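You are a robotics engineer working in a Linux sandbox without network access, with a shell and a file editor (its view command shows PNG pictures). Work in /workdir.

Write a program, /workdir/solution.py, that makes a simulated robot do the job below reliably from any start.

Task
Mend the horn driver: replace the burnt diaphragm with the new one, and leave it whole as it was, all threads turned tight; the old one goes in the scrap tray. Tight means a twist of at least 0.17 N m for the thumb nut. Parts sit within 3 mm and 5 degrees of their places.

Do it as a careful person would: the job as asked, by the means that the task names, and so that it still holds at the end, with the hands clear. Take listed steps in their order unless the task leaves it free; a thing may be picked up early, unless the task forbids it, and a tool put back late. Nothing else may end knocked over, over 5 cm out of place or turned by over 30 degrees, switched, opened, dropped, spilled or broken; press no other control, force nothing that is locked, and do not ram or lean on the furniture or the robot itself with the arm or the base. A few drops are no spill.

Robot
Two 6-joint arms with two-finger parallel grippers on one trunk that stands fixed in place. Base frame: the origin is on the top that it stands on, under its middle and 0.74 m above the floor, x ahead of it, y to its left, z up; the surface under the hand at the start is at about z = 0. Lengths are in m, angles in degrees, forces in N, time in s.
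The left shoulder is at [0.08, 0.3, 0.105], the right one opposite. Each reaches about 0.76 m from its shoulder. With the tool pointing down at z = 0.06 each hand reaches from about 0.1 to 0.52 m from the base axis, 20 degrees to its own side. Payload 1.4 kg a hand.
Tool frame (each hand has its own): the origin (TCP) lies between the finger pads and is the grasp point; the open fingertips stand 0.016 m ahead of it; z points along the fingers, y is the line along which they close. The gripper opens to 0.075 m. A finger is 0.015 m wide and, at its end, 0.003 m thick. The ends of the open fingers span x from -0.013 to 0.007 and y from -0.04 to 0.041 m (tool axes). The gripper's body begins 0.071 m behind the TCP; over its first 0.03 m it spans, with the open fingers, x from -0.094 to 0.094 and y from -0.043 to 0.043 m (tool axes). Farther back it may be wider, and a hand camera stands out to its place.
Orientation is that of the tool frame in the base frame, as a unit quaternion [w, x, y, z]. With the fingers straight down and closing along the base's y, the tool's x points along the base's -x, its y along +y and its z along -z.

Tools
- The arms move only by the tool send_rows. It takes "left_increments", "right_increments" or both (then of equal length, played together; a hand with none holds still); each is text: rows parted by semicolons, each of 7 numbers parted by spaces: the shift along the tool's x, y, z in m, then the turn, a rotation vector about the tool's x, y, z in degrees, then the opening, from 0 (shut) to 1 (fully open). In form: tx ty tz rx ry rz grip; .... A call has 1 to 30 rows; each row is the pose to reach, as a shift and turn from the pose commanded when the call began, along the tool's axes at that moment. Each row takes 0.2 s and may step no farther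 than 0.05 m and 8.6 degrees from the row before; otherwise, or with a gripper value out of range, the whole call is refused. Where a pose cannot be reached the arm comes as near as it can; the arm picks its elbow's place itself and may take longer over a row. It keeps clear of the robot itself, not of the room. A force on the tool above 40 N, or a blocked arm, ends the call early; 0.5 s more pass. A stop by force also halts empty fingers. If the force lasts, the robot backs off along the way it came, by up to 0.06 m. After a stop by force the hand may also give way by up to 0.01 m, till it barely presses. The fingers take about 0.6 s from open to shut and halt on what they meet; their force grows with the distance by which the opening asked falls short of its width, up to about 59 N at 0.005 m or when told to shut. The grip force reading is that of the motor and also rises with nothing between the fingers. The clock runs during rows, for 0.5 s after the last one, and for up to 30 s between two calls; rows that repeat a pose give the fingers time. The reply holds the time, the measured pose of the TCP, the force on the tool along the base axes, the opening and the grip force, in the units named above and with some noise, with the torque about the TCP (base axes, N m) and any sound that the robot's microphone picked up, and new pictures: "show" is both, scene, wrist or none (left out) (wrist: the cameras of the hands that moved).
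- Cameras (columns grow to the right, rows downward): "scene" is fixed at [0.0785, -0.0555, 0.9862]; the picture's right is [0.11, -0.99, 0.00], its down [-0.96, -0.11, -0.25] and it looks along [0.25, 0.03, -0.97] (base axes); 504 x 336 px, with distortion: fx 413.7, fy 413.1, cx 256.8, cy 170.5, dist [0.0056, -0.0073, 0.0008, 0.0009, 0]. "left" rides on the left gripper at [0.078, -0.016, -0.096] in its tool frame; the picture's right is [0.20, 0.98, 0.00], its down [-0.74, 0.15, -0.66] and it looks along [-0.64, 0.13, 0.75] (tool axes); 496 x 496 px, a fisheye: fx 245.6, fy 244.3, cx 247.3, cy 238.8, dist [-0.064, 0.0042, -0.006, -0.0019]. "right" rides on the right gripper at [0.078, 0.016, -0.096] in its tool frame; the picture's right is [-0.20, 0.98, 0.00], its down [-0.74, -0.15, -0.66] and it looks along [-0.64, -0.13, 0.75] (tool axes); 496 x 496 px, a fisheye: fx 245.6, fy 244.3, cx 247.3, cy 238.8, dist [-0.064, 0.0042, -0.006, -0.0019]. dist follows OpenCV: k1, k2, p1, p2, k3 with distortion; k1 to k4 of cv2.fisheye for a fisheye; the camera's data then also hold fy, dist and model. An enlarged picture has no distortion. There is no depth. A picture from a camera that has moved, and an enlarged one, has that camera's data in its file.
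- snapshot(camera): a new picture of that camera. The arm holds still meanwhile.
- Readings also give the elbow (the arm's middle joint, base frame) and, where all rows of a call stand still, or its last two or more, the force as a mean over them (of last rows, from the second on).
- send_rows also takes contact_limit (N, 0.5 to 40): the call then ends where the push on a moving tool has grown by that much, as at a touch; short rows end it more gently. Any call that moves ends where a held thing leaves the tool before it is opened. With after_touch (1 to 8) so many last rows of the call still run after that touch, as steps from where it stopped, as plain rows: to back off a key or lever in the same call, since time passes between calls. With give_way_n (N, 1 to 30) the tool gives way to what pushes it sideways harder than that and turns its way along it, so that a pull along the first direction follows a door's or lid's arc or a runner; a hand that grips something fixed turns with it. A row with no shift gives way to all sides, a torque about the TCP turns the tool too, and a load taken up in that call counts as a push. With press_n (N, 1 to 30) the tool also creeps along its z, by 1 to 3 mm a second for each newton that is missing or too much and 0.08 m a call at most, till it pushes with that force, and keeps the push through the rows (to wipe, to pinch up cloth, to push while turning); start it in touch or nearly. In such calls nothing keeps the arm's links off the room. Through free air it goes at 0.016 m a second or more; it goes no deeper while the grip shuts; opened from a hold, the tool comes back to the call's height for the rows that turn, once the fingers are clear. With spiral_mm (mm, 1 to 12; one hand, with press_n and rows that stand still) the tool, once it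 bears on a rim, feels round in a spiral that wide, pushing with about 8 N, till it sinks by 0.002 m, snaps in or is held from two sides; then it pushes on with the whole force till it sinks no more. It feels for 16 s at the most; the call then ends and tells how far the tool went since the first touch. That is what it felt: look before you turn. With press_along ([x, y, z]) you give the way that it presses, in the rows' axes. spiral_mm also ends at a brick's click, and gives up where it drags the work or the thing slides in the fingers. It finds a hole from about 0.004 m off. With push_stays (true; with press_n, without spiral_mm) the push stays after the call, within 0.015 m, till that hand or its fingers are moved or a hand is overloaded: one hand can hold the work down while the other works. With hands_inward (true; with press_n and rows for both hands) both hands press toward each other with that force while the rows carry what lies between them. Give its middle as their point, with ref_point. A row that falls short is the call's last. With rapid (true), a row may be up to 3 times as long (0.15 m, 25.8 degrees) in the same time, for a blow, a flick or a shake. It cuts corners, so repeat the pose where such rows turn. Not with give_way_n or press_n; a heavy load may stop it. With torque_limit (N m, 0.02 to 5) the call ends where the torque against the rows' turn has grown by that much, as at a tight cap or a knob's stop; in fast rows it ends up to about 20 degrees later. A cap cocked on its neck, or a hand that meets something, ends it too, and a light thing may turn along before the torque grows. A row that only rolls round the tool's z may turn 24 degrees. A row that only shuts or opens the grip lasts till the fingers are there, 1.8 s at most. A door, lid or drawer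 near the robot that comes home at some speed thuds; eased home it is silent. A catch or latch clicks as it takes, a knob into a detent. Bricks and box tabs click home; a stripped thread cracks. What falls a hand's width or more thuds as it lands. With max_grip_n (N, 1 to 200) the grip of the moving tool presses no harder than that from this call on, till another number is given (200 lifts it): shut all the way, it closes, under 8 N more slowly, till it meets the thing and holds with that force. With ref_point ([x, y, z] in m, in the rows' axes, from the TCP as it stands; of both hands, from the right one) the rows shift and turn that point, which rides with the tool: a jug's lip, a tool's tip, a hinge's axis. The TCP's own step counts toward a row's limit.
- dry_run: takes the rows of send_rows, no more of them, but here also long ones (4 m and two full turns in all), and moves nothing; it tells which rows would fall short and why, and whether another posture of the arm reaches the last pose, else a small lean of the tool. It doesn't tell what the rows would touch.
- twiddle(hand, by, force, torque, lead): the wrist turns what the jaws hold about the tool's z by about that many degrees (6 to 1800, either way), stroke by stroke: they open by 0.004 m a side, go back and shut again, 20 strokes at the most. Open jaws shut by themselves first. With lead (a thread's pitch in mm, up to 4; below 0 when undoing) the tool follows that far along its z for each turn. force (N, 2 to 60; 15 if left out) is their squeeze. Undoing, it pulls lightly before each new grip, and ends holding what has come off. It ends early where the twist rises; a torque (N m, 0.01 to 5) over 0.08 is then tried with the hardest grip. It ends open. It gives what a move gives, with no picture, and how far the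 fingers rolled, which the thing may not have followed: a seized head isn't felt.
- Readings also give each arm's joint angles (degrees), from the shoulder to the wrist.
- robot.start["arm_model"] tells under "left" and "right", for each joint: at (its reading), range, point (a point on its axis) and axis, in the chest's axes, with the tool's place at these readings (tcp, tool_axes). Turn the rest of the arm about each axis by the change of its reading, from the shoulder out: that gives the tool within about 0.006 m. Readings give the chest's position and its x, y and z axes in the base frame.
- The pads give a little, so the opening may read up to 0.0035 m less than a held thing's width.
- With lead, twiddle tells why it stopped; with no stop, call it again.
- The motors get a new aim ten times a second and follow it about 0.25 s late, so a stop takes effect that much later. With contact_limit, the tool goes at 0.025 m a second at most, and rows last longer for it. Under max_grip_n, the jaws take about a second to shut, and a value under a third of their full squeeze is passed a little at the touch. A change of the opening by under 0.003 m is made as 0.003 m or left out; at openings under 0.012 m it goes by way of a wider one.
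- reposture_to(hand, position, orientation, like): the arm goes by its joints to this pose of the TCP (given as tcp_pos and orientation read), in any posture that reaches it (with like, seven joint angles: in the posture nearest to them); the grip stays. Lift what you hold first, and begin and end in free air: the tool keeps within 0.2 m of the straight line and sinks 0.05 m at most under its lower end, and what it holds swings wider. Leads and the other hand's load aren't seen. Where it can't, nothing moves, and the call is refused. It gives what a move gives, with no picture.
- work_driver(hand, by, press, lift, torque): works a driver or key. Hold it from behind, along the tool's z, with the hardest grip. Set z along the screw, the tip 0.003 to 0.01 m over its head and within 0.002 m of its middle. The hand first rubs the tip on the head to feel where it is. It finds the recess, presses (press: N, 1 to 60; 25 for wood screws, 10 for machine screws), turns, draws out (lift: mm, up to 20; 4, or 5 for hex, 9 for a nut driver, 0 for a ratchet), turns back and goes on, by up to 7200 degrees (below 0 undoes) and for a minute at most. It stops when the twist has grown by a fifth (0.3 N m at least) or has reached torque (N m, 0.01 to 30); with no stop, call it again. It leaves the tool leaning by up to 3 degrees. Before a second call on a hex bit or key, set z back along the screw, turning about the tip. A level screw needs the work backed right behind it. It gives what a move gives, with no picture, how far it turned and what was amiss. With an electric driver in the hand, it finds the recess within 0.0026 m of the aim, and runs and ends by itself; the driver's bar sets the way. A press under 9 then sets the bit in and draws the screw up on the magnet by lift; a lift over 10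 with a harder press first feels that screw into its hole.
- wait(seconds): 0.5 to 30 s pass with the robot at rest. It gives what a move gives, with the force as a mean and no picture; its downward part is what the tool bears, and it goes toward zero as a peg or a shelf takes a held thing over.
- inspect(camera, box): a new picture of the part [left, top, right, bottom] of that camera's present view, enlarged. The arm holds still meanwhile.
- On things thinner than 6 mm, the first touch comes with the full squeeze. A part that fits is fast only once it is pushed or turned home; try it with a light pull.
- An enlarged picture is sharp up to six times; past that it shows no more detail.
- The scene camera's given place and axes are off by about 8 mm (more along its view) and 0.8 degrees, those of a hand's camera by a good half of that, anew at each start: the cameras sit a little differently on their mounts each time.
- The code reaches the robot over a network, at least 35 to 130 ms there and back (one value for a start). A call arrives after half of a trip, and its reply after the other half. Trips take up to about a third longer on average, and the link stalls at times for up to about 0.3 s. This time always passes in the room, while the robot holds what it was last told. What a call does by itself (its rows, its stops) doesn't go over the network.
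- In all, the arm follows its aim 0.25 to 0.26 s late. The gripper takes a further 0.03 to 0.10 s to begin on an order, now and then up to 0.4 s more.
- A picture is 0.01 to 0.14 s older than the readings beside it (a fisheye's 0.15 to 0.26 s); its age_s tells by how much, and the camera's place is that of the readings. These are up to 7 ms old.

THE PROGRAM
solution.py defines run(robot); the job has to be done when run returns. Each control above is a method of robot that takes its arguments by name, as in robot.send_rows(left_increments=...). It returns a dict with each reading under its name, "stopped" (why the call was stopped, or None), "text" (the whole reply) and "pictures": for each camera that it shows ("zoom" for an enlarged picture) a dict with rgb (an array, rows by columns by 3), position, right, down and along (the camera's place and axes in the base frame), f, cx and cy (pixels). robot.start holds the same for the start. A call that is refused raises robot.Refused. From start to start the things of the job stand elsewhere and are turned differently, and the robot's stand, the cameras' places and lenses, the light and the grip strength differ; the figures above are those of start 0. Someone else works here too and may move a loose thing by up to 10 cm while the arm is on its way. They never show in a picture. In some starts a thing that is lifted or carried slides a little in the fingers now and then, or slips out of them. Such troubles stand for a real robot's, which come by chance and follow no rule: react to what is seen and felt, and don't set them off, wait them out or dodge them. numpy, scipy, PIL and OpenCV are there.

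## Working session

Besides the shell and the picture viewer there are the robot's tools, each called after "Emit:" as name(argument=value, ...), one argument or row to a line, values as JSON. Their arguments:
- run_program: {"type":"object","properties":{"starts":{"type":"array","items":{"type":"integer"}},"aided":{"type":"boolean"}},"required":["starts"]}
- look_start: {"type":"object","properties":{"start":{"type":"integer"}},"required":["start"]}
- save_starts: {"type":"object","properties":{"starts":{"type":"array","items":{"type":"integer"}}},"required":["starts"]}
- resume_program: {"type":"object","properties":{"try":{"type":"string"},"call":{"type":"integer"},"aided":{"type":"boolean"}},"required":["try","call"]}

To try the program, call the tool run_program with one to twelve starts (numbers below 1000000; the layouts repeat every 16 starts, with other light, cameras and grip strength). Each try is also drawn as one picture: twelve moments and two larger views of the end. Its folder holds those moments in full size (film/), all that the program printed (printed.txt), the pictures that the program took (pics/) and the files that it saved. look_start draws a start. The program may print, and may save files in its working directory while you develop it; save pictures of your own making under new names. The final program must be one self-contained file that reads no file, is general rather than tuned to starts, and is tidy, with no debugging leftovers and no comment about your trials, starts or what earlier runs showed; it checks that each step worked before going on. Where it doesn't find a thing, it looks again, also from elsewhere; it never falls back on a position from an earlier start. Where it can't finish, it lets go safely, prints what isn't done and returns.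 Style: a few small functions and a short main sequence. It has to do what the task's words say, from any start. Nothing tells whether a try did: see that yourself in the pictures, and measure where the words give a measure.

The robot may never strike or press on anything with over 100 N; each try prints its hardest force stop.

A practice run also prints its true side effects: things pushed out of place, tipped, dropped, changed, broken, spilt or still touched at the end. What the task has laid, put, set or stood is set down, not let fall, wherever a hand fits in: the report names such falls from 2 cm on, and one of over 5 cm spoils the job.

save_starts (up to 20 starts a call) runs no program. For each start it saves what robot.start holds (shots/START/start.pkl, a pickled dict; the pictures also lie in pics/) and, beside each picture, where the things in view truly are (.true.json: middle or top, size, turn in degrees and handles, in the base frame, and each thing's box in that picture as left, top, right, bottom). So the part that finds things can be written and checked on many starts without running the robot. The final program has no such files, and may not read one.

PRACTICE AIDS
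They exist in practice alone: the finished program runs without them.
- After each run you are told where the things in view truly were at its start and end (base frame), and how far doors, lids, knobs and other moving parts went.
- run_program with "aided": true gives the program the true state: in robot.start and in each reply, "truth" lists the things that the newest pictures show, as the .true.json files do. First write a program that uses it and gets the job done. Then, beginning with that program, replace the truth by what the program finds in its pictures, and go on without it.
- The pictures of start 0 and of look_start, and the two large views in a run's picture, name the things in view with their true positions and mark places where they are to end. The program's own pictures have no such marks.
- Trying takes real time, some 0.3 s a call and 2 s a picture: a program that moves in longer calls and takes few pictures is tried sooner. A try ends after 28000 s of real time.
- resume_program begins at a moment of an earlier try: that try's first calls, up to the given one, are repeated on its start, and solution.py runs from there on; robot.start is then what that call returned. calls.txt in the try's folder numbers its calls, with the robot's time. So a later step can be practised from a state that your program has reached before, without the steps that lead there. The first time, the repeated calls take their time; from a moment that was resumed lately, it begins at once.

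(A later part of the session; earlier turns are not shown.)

Emit:
resume_program(
  try="022_start0",
  call=280,
)

```text
start 0: the program ran to its end; ended at 1186 s after 580 calls; force stops 0; side effects: none; picture: runs/023_start0/film.png
truly, at the start (base frame, m): horn driver magnet middle [0.3, 0.004, 0.05], turned -85.0 degrees; new diaphragm middle [0.147, 0.128, 0.023], turned 25.0 degrees; back cover middle [0.309, 0.005, 0.078], turned -85.0 degrees; thumb nut middle [0.358, 0.009, 0.086], turned -85.0 degrees; thumb nut middle [0.267, 0.052, 0.086], turned -85.0 degrees; thumb nut middle [0.276, -0.048, 0.086], turned -85.0 degrees; scrap top [0.33, -0.245, 0.016], turned -90.0 degrees; orange band t-shirt middle [0.394, 0.395, 0.039], its own corners (two of the hem, then the upper outer ends) [[0.396, 0.325, 0.001], [0.362, 0.404, 0.002], [0.491, 0.406, 0.001], [0.324, 0.337, 0.001]], the middle of its top edge [0.452, 0.468, 0.009], 17% lying open; scrap tray middle [0.33, -0.245, 0.025], turned -90.0 degrees; yellow patch lead middle [0.391, -0.395, 0.003]; yellow patch plug middle [0.257, -0.381, 0.007], turned -101.0 degrees; green patch lead middle [0.391, -0.46, 0.003]; yellow patch plug middle [0.257, -0.409, 0.007], turned -167.0 degrees; green patch plug middle [0.257, -0.446, 0.007], turned -127.0 degrees; green patch plug middle [0.257, -0.474, 0.007], turned -100.0 degrees; horn driver leaflet middle [0.599, -0.14, 0.133], turned -101.0 degrees
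truly, at the end (base frame, m): horn driver magnet middle [0.3, 0.004, 0.05], turned -85.0 degrees; back cover middle [0.309, 0.004, 0.078], turned -85.0 degrees; thumb nut middle [0.358, 0.009, 0.086], turned -124.0 degrees; thumb nut middle [0.267, 0.051, 0.086], turned -57.0 degrees; thumb nut middle [0.346, -0.117, 0.024], turned -96.0 degrees; burnt diaphragm middle [0.329, -0.246, 0.027], turned -127.0 degrees; scrap top [0.33, -0.245, 0.016], turned -90.0 degrees; scrap tray middle [0.33, -0.245, 0.025], turned -90.0 degrees; yellow patch plug middle [0.257, -0.381, 0.007], turned -101.0 degrees; orange band t-shirt middle [0.394, 0.395, 0.039], its own corners (two of the hem, then the upper outer ends) [[0.396, 0.325, 0.001], [0.362, 0.404, 0.002], [0.491, 0.406, 0.001], [0.324, 0.337, 0.001]], the middle of its top edge [0.451, 0.468, 0.009], 17% lying open; yellow patch plug middle [0.257, -0.409, 0.007], turned -167.0 degrees; yellow patch lead middle [0.391, -0.395, 0.003]; green patch plug middle [0.257, -0.446, 0.007], turned -127.0 degrees; green patch plug middle [0.257, -0.474, 0.007], turned -100.0 degrees; green patch lead middle [0.391, -0.46, 0.003]; red patch lead middle [0.05, 0.445, 0.003]
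the thumb nut 3 is not where it was; trying again
the thumb nut 3 is not where it was; trying again
the thumb nut 3 is nowhere to be seen; trying again
the thumb nut 3 is not where it was; giving up
Not done: tighten the thumb nut 3
```

```bash
cd /workdir && cut -c1-140 runs/023_start0/trace.txt | grep -v ' grip ' | head -170
```

```text
 280  444 == STEP 6 scrap burnt diaphragm
 280  444  plan burnt diaphragm r turn 0 lean 4 [287.9 -8.9 58.0] t0.0 y3.7
 287  455   sight r f1 0.77 [-0.5 0.3 -0.7] [-0.27  0.24 -0.22]
 288  455   fit burnt diaphragm on the driver f2 0.98 d[0.1 0.2 -0.1] [288.0 -8.7 57.9] t0.1 y3.7
 288  455   note burnt diaphragm on the driver [287.9 -8.9 58.0] t0.0 y3.7
 302  468   fit burnt diaphragm in the hand f3 0.82 d[0.5 0.4 0.1] [288.2 -9.0 72.1] t0.3 y3.7
 302  468   held [-0.9 -0.1 17.2] [-4.01 -0.07] r [286.9 -10.5 89.1] F[ 0.8  1.8 -0.9] Tz0.02 w56.1 
 306  474   tray [312.0 -262.0 12.0] t0.0 y90.0
 307  475  set_down [312.0 -262.0 16.0] t0.0 y-40.0
 310  478   fit burnt diaphragm in the hand f4 0.90 d[-0.1 -0.0 -0.1] [311.5 -263.0 45.6] t0.4 y-40.0
 310  478   held [-0.9 -0.1 17.2] [-4.   -0.06] r [309.5 -263.2 62.7] F[-0.4 -0.8 -0.1] Tz0.00 w56.1 
 315  483   lower -2.0 from [0.6 -1.4 8.4] to [-0.5 0.8 -2.0] r [309.4 -261.4 31.2] F[-0.2  0.1  8. ] Tz0.01 w56.1 
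 317  485   note burnt diaphragm on the bench [311.5 -261.2 14.0] t0.0 y-40.1
 320  487   fit burnt diaphragm on the bench f5 0.93 d[-0.3 -1.2 0.1] [311.2 -262.3 14.1] t1.0 y-40.1
 320  487   note burnt diaphragm on the bench [311.2 -262.3 14.1] t0.0 y-40.1
 325  492   tray [312.0 -264.0 12.0] t0.0 y90.0
 325  492 == CP 6 call 325
 325  492 == STEP 7 put_on new diaphragm
 325  492  plan new diaphragm l turn 0 lean 0 [137.4 118.8 11.5] t0.0 y-0.0
 331  502   fit new diaphragm on the bench f6 0.95 d[-3.2 -1.3 2.6] [134.2 117.5 14.0] t0.1 y-0.0
 331  502   note new diaphragm on the bench [134.2 117.5 14.0] t0.0 y-0.0
 340  510   fit new diaphragm in the hand f7 0.94 d[0.8 -0.7 1.1] [135.8 116.1 28.6] t0.5 y-0.2
 340  510   held [0.6 0.0 17.9] [-0.22 -0.19] l [135.9 115.7 46.5] F[-0.6  0.3 -0.6] Tz0.03 w57.1 
 344  516   sight l f8 0.74 [1.9 -1.0 0.5] [ 0.21  0.03 -0.04]
 345  516   fit new diaphragm in the hand f9 0.98 d[0.1 -0.0 -0.2] [289.3 -11.5 102.3] t0.4 y38.3
 345  516   held [0.5 0.1 18.1] [-0.18 -0.23] l [289.8 -11.6 120.4] F[-1.   0.4  0.1] Tz0.02 w57.1 
 353  523   sight l f10 0.77 [1.9 0.2 -0.1] [ 0.   -0.07 -0.1 ]
 354  523   fit new diaphragm in the hand f11 0.97 d[-0.0 0.0 0.1] [290.3 -9.8 68.3] t0.3 y38.6
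 354  523   held [0.6 0.0 18.0] [-0.19 -0.21] l [290.8 -9.9 86.3] F[-0.5  0.4 -0.9] Tz-0.02 w57.1 
 362  529   sight l f12 0.73 [-0.6 -0.4 -0.3] [0.02 0.21 0.15]
 363  529   fit new diaphragm in the hand f13 0.97 d[0.0 -0.0 -0.0] [288.0 -9.6 69.5] t0.0 y38.2
 363  529   held [0.6 0.0 18.0] [-0.18 -0.23] l [288.4 -9.8 87.5] F[-1.  0. -1.] Tz0.00 w57.1 
 371  536   sight l f14 0.75 [0.2 0.3 0.1] [ 0.01  0.06 -0.23]
 372  536   fit new diaphragm in the hand f15 0.97 d[-0.0 0.0 0.0] [289.1 -9.2 68.8] t0.1 y38.7
 372  536   held [0.6 0.0 18.0] [-0.19 -0.22] l [289.5 -9.4 86.8] F[ 1.2 -1.2 -0.3] Tz0.02 w57.1 
 380  542   sight l f16 0.72 [-0.7 0.5 -0.7] [0.02 0.14 0.11]
 381  542   fit new diaphragm in the hand f17 0.96 d[-0.0 -0.0 -0.0] [287.2 -8.8 67.7] t0.2 y38.2
 381  542   held [0.6 0.0 18.0] [-0.19 -0.22] l [287.7 -9.1 85.8] F[ 0.3 -1.  -0.7] Tz0.01 w57.1 
 385  546   lower -0.6 from [-0.7 -0.0 9.7] to [-0.5 0.2 -0.6] l [287.9 -8.9 75.5] F[ 1.8 -2.   5. ] Tz0.00 w57.1 
 387  548   note new diaphragm on the driver [287.9 -8.9 58.0] t0.0 y3.7
 390  550   sight l f18 0.75 [0.1 -0.7 0.8] [0.23 0.45 0.49]
 391  550   fit new diaphragm on the driver f19 0.99 d[-0.4 0.2 0.6] [287.5 -8.7 58.6] t0.9 y3.7
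 391  550   note new diaphragm on the driver [287.9 -8.9 58.6] t0.0 y3.7
 391  550 == CP 7 call 391
 391  550 == STEP 8 put_on back cover
 391  550  plan back cover l turn 0 lean 0 [309.9 184.7 12.0] t0.0 y32.7
 397  558   fit back cover on the bench f20 0.82 d[2.8 -2.0 -1.3] [312.7 182.8 10.7] t0.9 y32.0
 397  558   note back cover on the bench [312.7 182.8 10.7] t0.0 y32.0
 405  567   fit back cover in the hand f21 0.90 d[-0.5 0.0 -0.3] [311.5 183.2 41.7] t1.6 y31.8
 405  567   held [0.4 0.2 36.8] [-0.9 -0.4] l [312.2 182.7 78.5] F[ 0.8 -0.1 -3.1] Tz-0.02 w51.4 
 409  572   sight l f22 0.72 [-1.2 -0.3 -0.5] [-0.44  0.06  0.01]
 410  572   fit back cover in the hand f23 0.87 d[0.0 -0.0 -0.0] [284.5 -11.0 102.9] t0.5 y3.7
 410  572   held [0.4 0.2 36.8] [-0.9  -0.41] l [284.1 -10.8 139.7] F[-1.1  2.7 -4.1] Tz-0.05 w51.4 
 419  580   sight l f24 0.73 [0.6 0.5 -0.2] [ 0.16 -0.01 -0.  ]
 420  580   fit back cover in the hand f25 0.87 d[0.0 -0.1 0.0] [288.6 -7.8 93.1] t0.3 y3.9
 420  580   held [0.3 0.2 36.8] [-0.77 -0.39] l [288.6 -7.4 129.9] F[ 0.2  0.4 -2.8] Tz0.00 w51.4 
 428  586   sight l f26 0.70 [0.5 -0.1 -0.6] [ 0.08 -0.13 -0.01]
 429  586   fit back cover in the hand f27 0.86 d[0.0 -0.0 0.0] [289.1 -8.2 89.6] t0.1 y3.7
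 429  586   held [0.3 0.2 36.8] [-0.77 -0.38] l [289.0 -8.1 126.4] F[ 0.7 -0.9 -3.3] Tz0.01 w51.4 
 437  592   sight l f28 0.71 [-0.2 -0.2 0.7] [-0.08 -0.03  0.  ]
 438  592   fit back cover in the hand f29 0.87 d[-0.0 0.0 0.0] [287.6 -7.9 91.7] t0.2 y3.7
 438  592   held [0.3 0.2 36.8] [-0.77 -0.39] l [287.6 -7.8 128.5] F[-1.1  1.2 -3.1] Tz0.01 w51.4 
 446  599   sight l f30 0.72 [-0.1 -0.0 -0.9] [0.09 0.04 0.  ]
 447  599   fit back cover in the hand f31 0.87 d[-0.0 -0.0 0.0] [286.8 -8.5 89.3] t0.4 y3.9
 447  599   held [0.3 0.2 36.8] [-0.77 -0.39] l [286.9 -8.4 126.1] F[ 0.7 -1.  -3.1] Tz-0.02 w51.4 
 461  612   lower -0.3 from [0.5 -0.3 32.8] to [-0.2 -1.0 -0.3] l [287.6 -9.6 94.5] F[ 2.2 -1.7  2.9] Tz-0.02 w51.4 
 463  614   note back cover on the driver [287.9 -8.9 58.0] t0.0 y3.7
 466  617   sight l f32 0.72 [-0.9 1.3 1.2] [-0.21 -0.67 -0.61]
 467  617   fit back cover on the driver f33 0.82 d[0.0 -0.1 -0.1] [288.0 -9.0 57.9] t0.2 y3.7
 467  617   note back cover on the driver [287.9 -8.9 58.0] t0.0 y3.7
 467  617 == CP 8 call 467
 467  617 == STEP 9 screw_on thumb nut 1
 467  617  plan thumb nut 1 r turn 0 lean 12 [161.4 -80.3 13.2] t0.0 y31.1
 473  629   fit thumb nut 1 on the bench f34 0.81 d[1.0 -1.1 0.1] [162.4 -81.4 13.3] t0.3 y30.8
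 473  629   note thumb nut 1 on the bench [162.4 -81.4 13.3] t0.0 y30.8
 484  638   fit thumb nut 1 in the hand f35 0.62 d[1.1 1.7 -0.7] [163.5 -79.7 32.2] t0.6 y30.6
 484  638   held [2.9 -0.3 23.6] [-11.64   0.05] r [162.3 -81.6 55.8] F[-0.4 -0.2 -1. ] Tz0.02 w22.5 
 488  645   sight r f36 0.80 [0.6 -0.4 1.1] [ 0.18  0.   -0.02]
 489  645   fit thumb nut 1 in the hand f37 0.77 d[-0.9 -0.7 0.8] [343.8 -5.1 112.8] t0.7 y10.7
 489  645   held [3.8 -0.1 22.6] [-12.27   0.01] r [343.1 -5.6 135.7] F[-1.2 -1.3 -1.9] Tz0.03 w22.5 
 497  651   sight r f38 0.75 [-0.5 0.0 -0.1] [-0.23 -0.07  0.13]
 498  651   fit thumb nut 1 in the hand f39 0.73 d[0.0 0.0 -0.0] [345.0 -4.5 92.0] t0.3 y11.0
 498  651   held [3.8 -0.1 22.6] [-12.22   0.05] r [344.0 -5.4 115.0] F[-1.1 -1.1 -1. ] Tz0.00 w22.5 
 506  658   sight r f40 0.74 [-0.3 0.3 -0.3] [ 0.07  0.12 -0.11]
 507  658   fit thumb nut 1 in the hand f41 0.71 d[-0.0 0.0 -0.0] [345.3 -5.0 89.8] t0.2 y11.1
 507  658   held [3.8 -0.1 22.6] [-12.22   0.04] r [344.5 -5.6 112.7] F[-1.5 -1.2 -0.8] Tz-0.04 w22.5 
 511  662   lower 6.5 from [-0.4 0.3 13.8] to [-0.2 -0.1 6.5] r [344.7 -6.0 105.4] F[1.  2.6 2.5] Tz0.03 w22.5 
 513  670   stroke -80 3.8 [0.5 -0.7 9.1] r [345.2 -5.1 108.0] F[-2.2 -0.9  0. ] Tz0.05 w23.7 
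 515  678   stroke -80 3.3 [-0.7 0.4 8.4] r [344.0 -4.0 107.3] F[-3.1 -2.1 -0.1] Tz0.05 w22.5 
 517  686   stroke -80 2.9 [-0.2 -0.2 7.1] r [344.5 -4.5 106.0] F[-0.9 -0.9  2.1] Tz0.05 w23.7 
 519  689   STOP r [343.8 -3.1 105.3] F[-0.3 -0.3 -0.3] Tz0.00 w35.7 row 2 steps farther than a row can; nothing moved []
 519  689   stroke -80 2.5 [-2.4 3.2 6.4] r [343.8 -3.1 105.3] F[-0.3 -0.3 -0.3] Tz0.00 w35.7 row 2 steps farther than a row can; nothing mo
 534  701   wind False 76 -> 31 r [343.2 -3.1 104.9] F[ 1.2 -0.5  1.5] Tz0.00 w22.3 
 536  703   STOP r [342.1 -2.6 101.9] F[-3.  -2.8 -0.9] Tz-0.03 w36.3 row 2 steps farther than a row can; nothing moved []
 536  703   stroke -80 2.0 [-4.4 3.7 3.0] r [342.1 -2.6 101.9] F[-3.  -2.8 -0.9] Tz-0.03 w36.3 row 2 steps farther than a row can; nothing m
 551  715   wind False 76 -> 31 r [343.1 -2.3 102.2] F[1.2 0.2 0.2] Tz0.05 w22.3 
 553  723   stroke -80 1.6 [1.0 -0.8 1.6] r [345.9 -5.1 100.5] F[-0.4 -0.9  0.7] Tz0.04 w22.3 
 555  732   stroke -80 1.2 [0.7 -0.8 -1.4] r [345.7 -5.0 97.5] F[-2.4 -2.4  0.5] Tz0.00 w23.9 
 557  742   stroke -80 0.8 [-0.4 0.5 -2.2] r [344.6 -3.8 96.7] F[0.9 0.2 1.4] Tz0.04 w22.3 
 559  751   stroke -80 0.3 [-0.2 0.5 -2.1] r [344.8 -3.8 96.8] F[ 0.1 -0.1  1.4] Tz0.04 w23.9 
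 561  761   stroke -80 -0.1 [0.3 -0.1 -3.1] r [345.3 -4.2 95.8] F[-4.  -3.8 -0.3] Tz0.07 w22.3 
 563  769   stroke -80 -0.5 [0.0 0.1 -2.3] r [345.0 -4.1 96.6] F[-4.4 -3.6  0.3] Tz0.01 w23.9 
 565  779   stroke -80 -1.0 [0.4 -0.6 -3.4] r [345.4 -4.8 95.5] F[-0.6 -1.1  0.1] Tz0.07 w22.3 
 567  787   stroke -80 -1.4 [-0.8 0.5 -2.8] r [344.2 -3.8 96.1] F[-2.1 -2.1 -0.8] Tz0.07 w23.9 
 569  797   stroke -80 -1.8 [0.2 0.1 -2.9] r [345.1 -4.2 96.0] F[ 0.5 -0.4  1.7] Tz0.01 w22.3 
 571  806   stroke -80 -2.0 [-0.4 0.6 -4.4] r [344.6 -3.7 94.5] F[-0.7 -1.2  0.2] Tz0.01 w23.7 
 573  810   STOP r [343.9 -3.6 94.9] F[-0.6 -0.7  0.4] Tz-0.01 w23.1 stopped in row 8 (right hand): the torque grew by the amount asked; the
 573  810   stroke -80 -2.0 [-1.6 2.6 -4.0] r [343.9 -3.6 94.9] F[-0.6 -0.7  0.4] Tz-0.01 w23.1 stopped in row 8 (right hand): the torque gr
 577  814   wind True 33 -> 21 r [344.4 -4.0 95.1] F[ 1.9  0.  -0.2] Tz0.50 w23.1 
 582  818   sight r f42 0.77 [1.7 -0.1 -0.0] [-0.04  0.05  0.07]
 583  818   fit thumb nut 1 on the driver f43 0.92 d[0.4 0.6 0.2] [346.2 -4.6 76.2] t0.3 y-5.5
 583  818   note thumb nut 1 on the driver [345.8 -5.1 76.2] t0.0 y3.7
 583  818 == CP 9 call 583
 583  818 == STEP 10 screw_on thumb nut 2
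 583  818  plan thumb nut 2 l turn 0 lean 8 [218.5 104.1 12.7] t0.0 y50.6
 589  830   fit thumb nut 2 on the bench f44 0.67 d[1.9 0.3 -0.1] [220.4 104.3 12.6] t0.2 y50.8
 589  830   note thumb nut 2 on the bench [220.4 104.3 12.6] t0.0 y50.8
 600  840   fit thumb nut 2 in the hand f45 0.66 d[-0.1 0.6 0.8] [220.2 105.5 32.0] t0.8 y54.1
 600  840   held [2.8 0.0 21.6] [-8.7  -0.33] l [220.0 105.7 53.7] F[-0.1 -0.4 -1.3] Tz0.03 w23.1 
 604  844   sight l f46 0.56 [2.0 0.7 -0.8] [0.67 0.19 0.09]
 605  844   fit thumb nut 2 in the hand f47 0.65 d[-0.2 0.2 0.3] [258.7 40.1 111.2] t0.8 y51.7
 605  844   held [3.0 -0.0 21.3] [-8.79 -0.29] l [258.8 40.5 132.7] F[-1.7  1.5 -2.4] Tz-0.02 w23.1 
 610  848   sight l f48 0.55 [0.6 -0.5 0.2] [ 0.51  0.72 -0.26]
 611  848   fit thumb nut 2 in the hand f49 0.68 d[-0.0 0.0 0.1] [256.2 39.2 91.3] t1.0 y51.8
 611  848   held [3.0 -0.0 21.3] [-8.77 -0.23] l [256.5 39.4 112.8] F[ 0.2 -0.2 -1.2] Tz0.02 w23.1 
 619  855   sight l f50 0.54 [0.0 0.2 -0.2] [-0.15 -0.05  0.11]
 620  855   fit thumb nut 2 in the hand f51 0.69 d[-0.0 0.0 -0.0] [256.7 37.4 91.3] t0.3 y52.0
 620  855   held [3.0 -0.0 21.3] [-8.79 -0.21] l [256.5 37.8 112.8] F[ 0.8 -1.5 -0.1] Tz0.00 w23.1 
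 628  861   sight l f52 0.56 [0.1 0.0 0.3] [0.03 0.02 0.1 ]
 629  861   fit thumb nut 2 in the hand f53 0.70 d[-0.0 0.0 0.0] [256.6 39.9 92.1] t0.1 y52.0
 629  861   held [3.0 -0.0 21.3] [-8.81 -0.17] l [256.4 40.2 113.6] F[ 0.1  1.  -0.9] Tz-0.06 w23.1 
 633  864   sight l f54 0.54 [-0.5 0.1 -0.1] [-0.01 -0.07 -0.03]
 634  864   fit thumb nut 2 in the hand f55 0.69 d[-0.0 0.0 0.0] [255.2 39.4 90.7] t0.1 y51.8
 634  864   held [3.0 -0.0 21.3] [-8.81 -0.16] l [255.1 39.7 112.2] F[ 0.9 -1.1 -0.1] Tz-0.01 w23.1 
 637  867   lower 11.8 from [-0.6 0.0 14.7] to [-1.1 0.5 11.8] l [254.5 40.2 109.3] F[ 1.1 -1.5  5. ] Tz0.01 w22.3 
 640  869   sight l f56 0.55 [0.5 -0.5 0.2] [ 0.39  0.33 -0.15]
 641  869   fit thumb nut 2 in the hand f57 0.68 d[-0.6 0.8 0.0] [254.2 41.4 93.6] t0.6 y58.1
 641  869   held [4.0 -0.0 21.1] [-8.11 -0.31] l [254.8 40.9 115.1] F[-0.7  0.2 -0.9] Tz-0.02 w22.3 
 647  874   sight l f58 0.55 [-1.0 0.1 -0.5] [-0.78 -0.49  0.18]
 648  874   fit thumb nut 2 in the hand f59 0.66 d[-0.1 0.1 0.2] [255.1 39.7 90.5] t0.9 y51.7
 648  874   held [4.1 -0.0 20.9] [-8.09 -0.28] l [255.4 38.8 111.8] F[ 0.9 -0.9  0.3] Tz-0.01 w22.3 
 652  877   sight l f60 0.57 [0.4 0.4 0.5] [-0.03 -0.09 -0.08]
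 653  877   fit thumb nut 2 in the hand f61 0.67 d[0.0 0.0 0.0] [256.5 39.7 91.7] t0.3 y51.7
 653  877   held [4.1 -0.0 20.9] [-8.08 -0.28] l [257.0 38.8 113.0] F[-1.6  1.2 -1.4] Tz0.04 w22.3 
 656  881   lower 12.2 from [0.6 0.3 15.7] to [0.8 -0.2 12.2] l [257.2 38.3 109.5] F[-0.2 -1.3  6. ] Tz-0.01 w22.3 
 659  883   sight l f62 0.56 [0.0 -0.1 0.2] [-0.04 -0.07  0.07]
 660  883   fit thumb nut 2 in the hand f63 0.67 d[-0.0 -0.0 -0.0] [256.2 39.9 91.7] t0.1 y51.8
 660  883   held [4.1 -0.0 20.9] [-8.08 -0.25] l [256.9 39.0 112.9] F[-0.3  1.2 -1.7] Tz0.04 w22.3 
 663  886   lower 12.7 from [-0.5 0.5 15.7] to [-0.5 -1.2 12.7] l [256.8 37.3 109.9] F[-0.2  0.1  6.7] Tz-0.02 w22.3 
 666  888   sight l f64 0.55 [0.7 0.2 -0.3] [ 0.14 -0.1  -0.19]
 667  888   fit thumb nut 2 in the hand f65 0.69 d[-0.0 -0.0 -0.0] [256.5 38.8 91.6] t0.4 y51.5
 667  888   held [4.1 -0.0 20.9] [-8.09 -0.23] l [257.2 38.0 112.9] F[-0.7  0.6 -1. ] Tz0.02 w22.3 
 675  894   sight l f66 0.53 [-0.1 -0.2 -0.3] [-0.01 -0.07 -0.04]
 676  894   fit thumb nut 2 in the hand f67 0.66 d[-0.0 0.0 0.0] [254.2 39.3 91.4] t0.2 y52.0
 676  894   held [4.1 -0.0 20.9] [-8.08 -0.21] l [254.9 38.5 112.6] F[-1.7  1.2 -0.7] Tz0.00 w22.3 
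 679  898   lower 11.9 from [-0.5 -0.0 15.4] to [-0.8 0.1 11.9] l [254.5 38.6 109.2] F[ 0.7 -0.8  6.8] Tz0.00 w22.3 
 682  900   sight l f68 0.56 [0.8 -0.1 0.5] [-0.07  0.12  0.  ]
 683  900   fit thumb nut 2 in the hand f69 0.68 d[0.0 -0.0 0.0] [254.4 39.8 92.4] t0.3 y51.6
 683  900   held [4.1 -0.0 20.9] [-8.06 -0.19] l [255.0 39.0 113.7] F[-1.   1.7 -1.7] Tz-0.01 w22.3 
 691  906   sight l f70 0.57 [-0.4 -0.0 -0.6] [-0.    0.01  0.26]
 692  906   fit thumb nut 2 in the hand f71 0.67 d[-0.0 -0.0 -0.0] [254.4 41.7 90.5] t0.0 y51.3
 692  906   held [4.1 -0.0 20.9] [-8.05 -0.17] l [255.0 40.8 111.7] F[ 0.5 -0.9 -0.3] Tz0.00 w22.3 
 700  912   sight l f72 0.54 [-0.1 -0.1 -0.1] [ 0.09  0.07 -0.18]
 701  912   fit thumb nut 2 in the hand f73 0.67 d[-0.0 -0.0 0.0] [255.1 40.9 90.8] t0.2 y51.7
 701  912   held [4.1 -0.0 20.9] [-8.04 -0.17] l [255.7 40.0 112.1] F[ 1.  -0.6  0.1] Tz0.02 w22.3 
 709  919   sight l f74 0.55 [-0.1 0.1 0.1] [-0.18 -0.12  0.24]
 710  919   fit thumb nut 2 in the hand f75 0.68 d[-0.0 -0.0 0.0] [255.5 40.2 91.1] t0.1 y51.6
 710  919   held [4.1 -0.0 20.9] [-8.04 -0.14] l [256.0 39.3 112.3] F[-0.2 -0.2  0.1] Tz-0.06 w22.3 
 715  924   lower 6.0 from [-0.3 -0.2 15.1] to [-0.1 0.7 6.0] l [256.3 40.1 103.3] F[-0.4 -0.6  4.7] Tz-0.02 w22.3 
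 717  936   stroke -105 3.6 [4.6 4.1 5.4] l [258.9 42.8 102.6] F[ 1.9  0.6 -0.1] Tz0.01 w23.7 
```

```bash
cd /workdir; ls; wc -l src/*.py; cat mk.sh res.sh; cat src/a_geo.py src/b_parts.py
```

```text
dev
hough.py
lib.py
mk.sh
mont.py
pics
res.sh
runs
shots
solution.py
src
src_old
start0
sub.py
t1.py
t10.py
t11.py
t12.py
t13.py
t14.py
t15.py
t2.py
t20.py
t21.py
t22.py
t3.py
t4.py
t5.py
t6.py
t7.py
t8.py
t9.py
tab.py
v
   89 src/a_geo.py
   57 src/b_parts.py
  194 src/c_vis.py
  206 src/d_arm.py
   60 src/dbg.py
  184 src/e_bench.py
  132 src/f_move.py
  321 src/g_job.py
 1243 total
#!/bin/sh
# ./mk.sh            -> clean program;   ./mk.sh dev/x.py ... -> with the development helpers
SRC="src/a_geo.py src/b_parts.py src/c_vis.py src/d_arm.py src/e_bench.py src/f_move.py src/g_job.py"
if [ $# -eq 0 ]; then cat $SRC > solution.py; else cat $SRC src/dbg.py "$@" > solution.py; fi
cat $SRC src/dbg.py > lib.py
#!/bin/sh
# ./res.sh RUN K [STOP]: build a solution that resumes RUN after step K
./mk.sh dev/trace.py
sed -i "s/^RESUME = None/RESUME = ('$1', $2)/; s/^STOP = None/STOP = ${3:-None}/" solution.py
grep "== CP $2 " runs/$1/trace.txt
"""Mends the horn driver: nuts and cover off, burnt diaphragm to the tray, new one in, cover and nuts on.

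The arms' readings are too coarse for the studs, so each hand finds its true pose by fitting a model
of the driver to the edges in its own camera's picture. Lengths are in m and angles in degrees.
"""
import cv2
import numpy as np
from scipy.optimize import least_squares
from scipy.spatial import ConvexHull
from scipy.spatial.transform import Rotation

inv, norm = np.linalg.inv, np.linalg.norm
UP = np.array([0., 0., 1.])


class Mishap(Exception):
    """A step did not work; it may when it is tried again."""


# ---------------------------------------------------------------- poses

def pose(R=np.eye(3), t=(0, 0, 0)):
    T = np.eye(4)
    T[:3, :3], T[:3, 3] = R, t
    return T


def shift(x=0., y=0., z=0.):
    return pose(t=(x, y, z))


def rot(v):
    return cv2.Rodrigues(np.asarray(v, float))[0]


def spin(degrees):
    return pose(rot([0, 0, np.radians(degrees)]))


def tip(degrees, toward=0.):
    """A tilt that leans the z axis toward a heading."""
    return spin(toward) @ pose(rot([0, np.radians(degrees), 0])) @ spin(-toward)


def twist(x):
    return pose(rot(x[3:]), x[:3])


def untwist(T):
    return np.r_[T[:3, 3], Rotation.from_matrix(T[:3, :3]).as_rotvec()]


def apply(T, X):
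    return np.asarray(X) @ T[:3, :3].T + T[:3, 3]


def raised(T, z):
    return shift(z=z) @ T


def heading(v):
    return np.degrees(np.arctan2(v[1], v[0]))


def wrap(angle, period=360):
    return (angle + period / 2) % period - period / 2


def tilt(T):
    return np.degrees(np.arccos(np.clip(T[2, 2], -1, 1)))


def apart(A, B):
    return norm(A[:2, 3] - B[:2, 3])


def upright(T, z):
    return shift(*T[:2, 3], z) @ spin(heading(T[:, 0]))


def grasp(point, yaw, lean=0.):
    """The tool's pose with its pads at a point and its camera looking along yaw; the fingers lean that way."""
    return pose(t=point) @ spin(yaw) @ tip(180 - lean) @ shift(z=-.010)


def grid(*axes):
    """All points of a lattice; each axis is given as (half the count, step)."""
    lines = [np.arange(-n, n + 1) * step for n, step in axes]
    return np.stack(np.meshgrid(*lines, indexing='ij'), -1).reshape(-1, len(axes))


# ---------------------------------------------------------------- shapes
# A part is a list of upright cylinders (x, y, radius, bottom, top, edges) in its own frame, whose
# origin is the middle of its foot. Edges: t top rim, b bottom rim, s sides, 12 twelve-sided.

BOARD = .012  # height of the mat that everything stands on
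PLATE, EAR, STUD_TIP = .046, .064, .076  # heights on the driver
THREAD = .0062  # how far a nut rises till it is off its thread
PITCH = .001
STUDS = [.058 * np.array([np.cos(a), np.sin(a)]) for a in np.radians([0, 120, 240])]
MAGNET = ([(0, 0, .072, .008, .036, 'tbs'), (0, 0, .070, .036, .045, 'ts'), (0, 0, .069, .045, PLATE, 't'),
           (0, 0, .019, PLATE, .051, 'tbs'), (0, 0, .017, .051, .053, 't')]
          + [(x, y, .003, PLATE, .0745, 'bs') for x, y in STUDS] + [(x, y, .002, .0745, STUD_TIP, 't') for x, y in STUDS])
COVER = ([(0, 0, .050, 0, .016, 'tbs'), (0, 0, .048, .016, .018, 't'), (0, 0, .026, .018, .038, 'tbs'), (0, 0, .024, .038, .040, 't')]
         + [(x, y, .0105, 0, .018, 'tbs') for x, y in STUDS] + [(x, y, .00375, .017, .018, 't') for x, y in STUDS])
NUT = [(0, 0, .0125, .007, .020, 'tbs12'), (0, 0, .0032, .019, .020, 't'), (0, 0, .0083, 0, .007, 'bs')]
ROUND_NUT = [(0, 0, .0122, .007, .020, 'tbs')] + NUT[1:]
DIAPHRAGM = [(0, 0, .029, 0, .012, 'tbs'), (0, 0, .0205, .011, .012, 't'), (0, 0, .011, .012, .021, '')]
TRAY_SIZE, TRAY_FLOOR = (.120, .100), .004
TRAY = [(x, y, .002, 0, .025, '') for x, y in grid((15, .0039), (12, .004)) if abs(x) > .058 or abs(y) > .047]
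FAR_SIDE = .44  # the hands stay short of a wall that leans away from here, like the leaflet behind the mat
CAMERA_POST = [(0, 0, .052, 0, .040, ''), (0, 0, .038, .040, .055, ''), (0, 0, .028, .055, .082, ''), (-.025, 0, .022, .082, .13, '')]
# The outline of a finger (x, outward, z in the tool frame), from its back over the tip to its front.
FINGER = np.array([[8.3, 16.5, -40], [7.2, 6.5, -13.5], [5.8, 2.5, 15.9], [4.4, .2, 16.3], [-6.6, 0, 15.8],
                   [-31.3, .5, -15]]) / 1000
FINGER_ROOT = np.array([[12, 0, -70], [12, 30, -70], [-75, 0, -70], [-75, 30, -70]]) / 1000
# Points through the gripper's body and its camera.
BODY = np.array([(x, y, z - .101) for x, y, z in grid((5, .02), (3, .02), (1, .03)) if x < .03 or abs(y) < .05])


def moved(part, x=0., y=0., z=0.):
    return [(a + x, b + y, r, lo + z, hi + z, edges) for a, b, r, lo, hi, edges in part]


def hull(part, T):
    """Points round the rims of a part at a pose."""
    around = np.arange(16) * np.pi / 8
    return apply(T, [(x + r * np.cos(a), y + r * np.sin(a), z) for x, y, r, lo, hi, _ in part for z in (lo, hi) for a in around])


def distance(points, part, T):
    """How near the points come to a part at a pose."""
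    S, local = np.array([solid[:5] for solid in part]), apply(inv(T), points)[:, None]
    return np.maximum(norm(local[..., :2] - S[:, :2], axis=2) - S[:, 2], local[..., 2] - S[:, 4]).min()


def fingers(width):
    """The corners of the two fingers, in the tool frame."""
    corners = np.vstack([FINGER, [-.007, .003, .016], FINGER_ROOT]) + [0, width / 2, 0]
    return [corners, corners * [1, -1, 1]]


def gripper(width):
    """Points all over the gripper, in the tool frame."""
    edges = [np.linspace(f[a], f[b], 8) for f in fingers(width) for a, b in ((2, 1), (1, 8), (4, 9), (6, 10), (4, 5))]
    return np.vstack(edges + [BODY])
```

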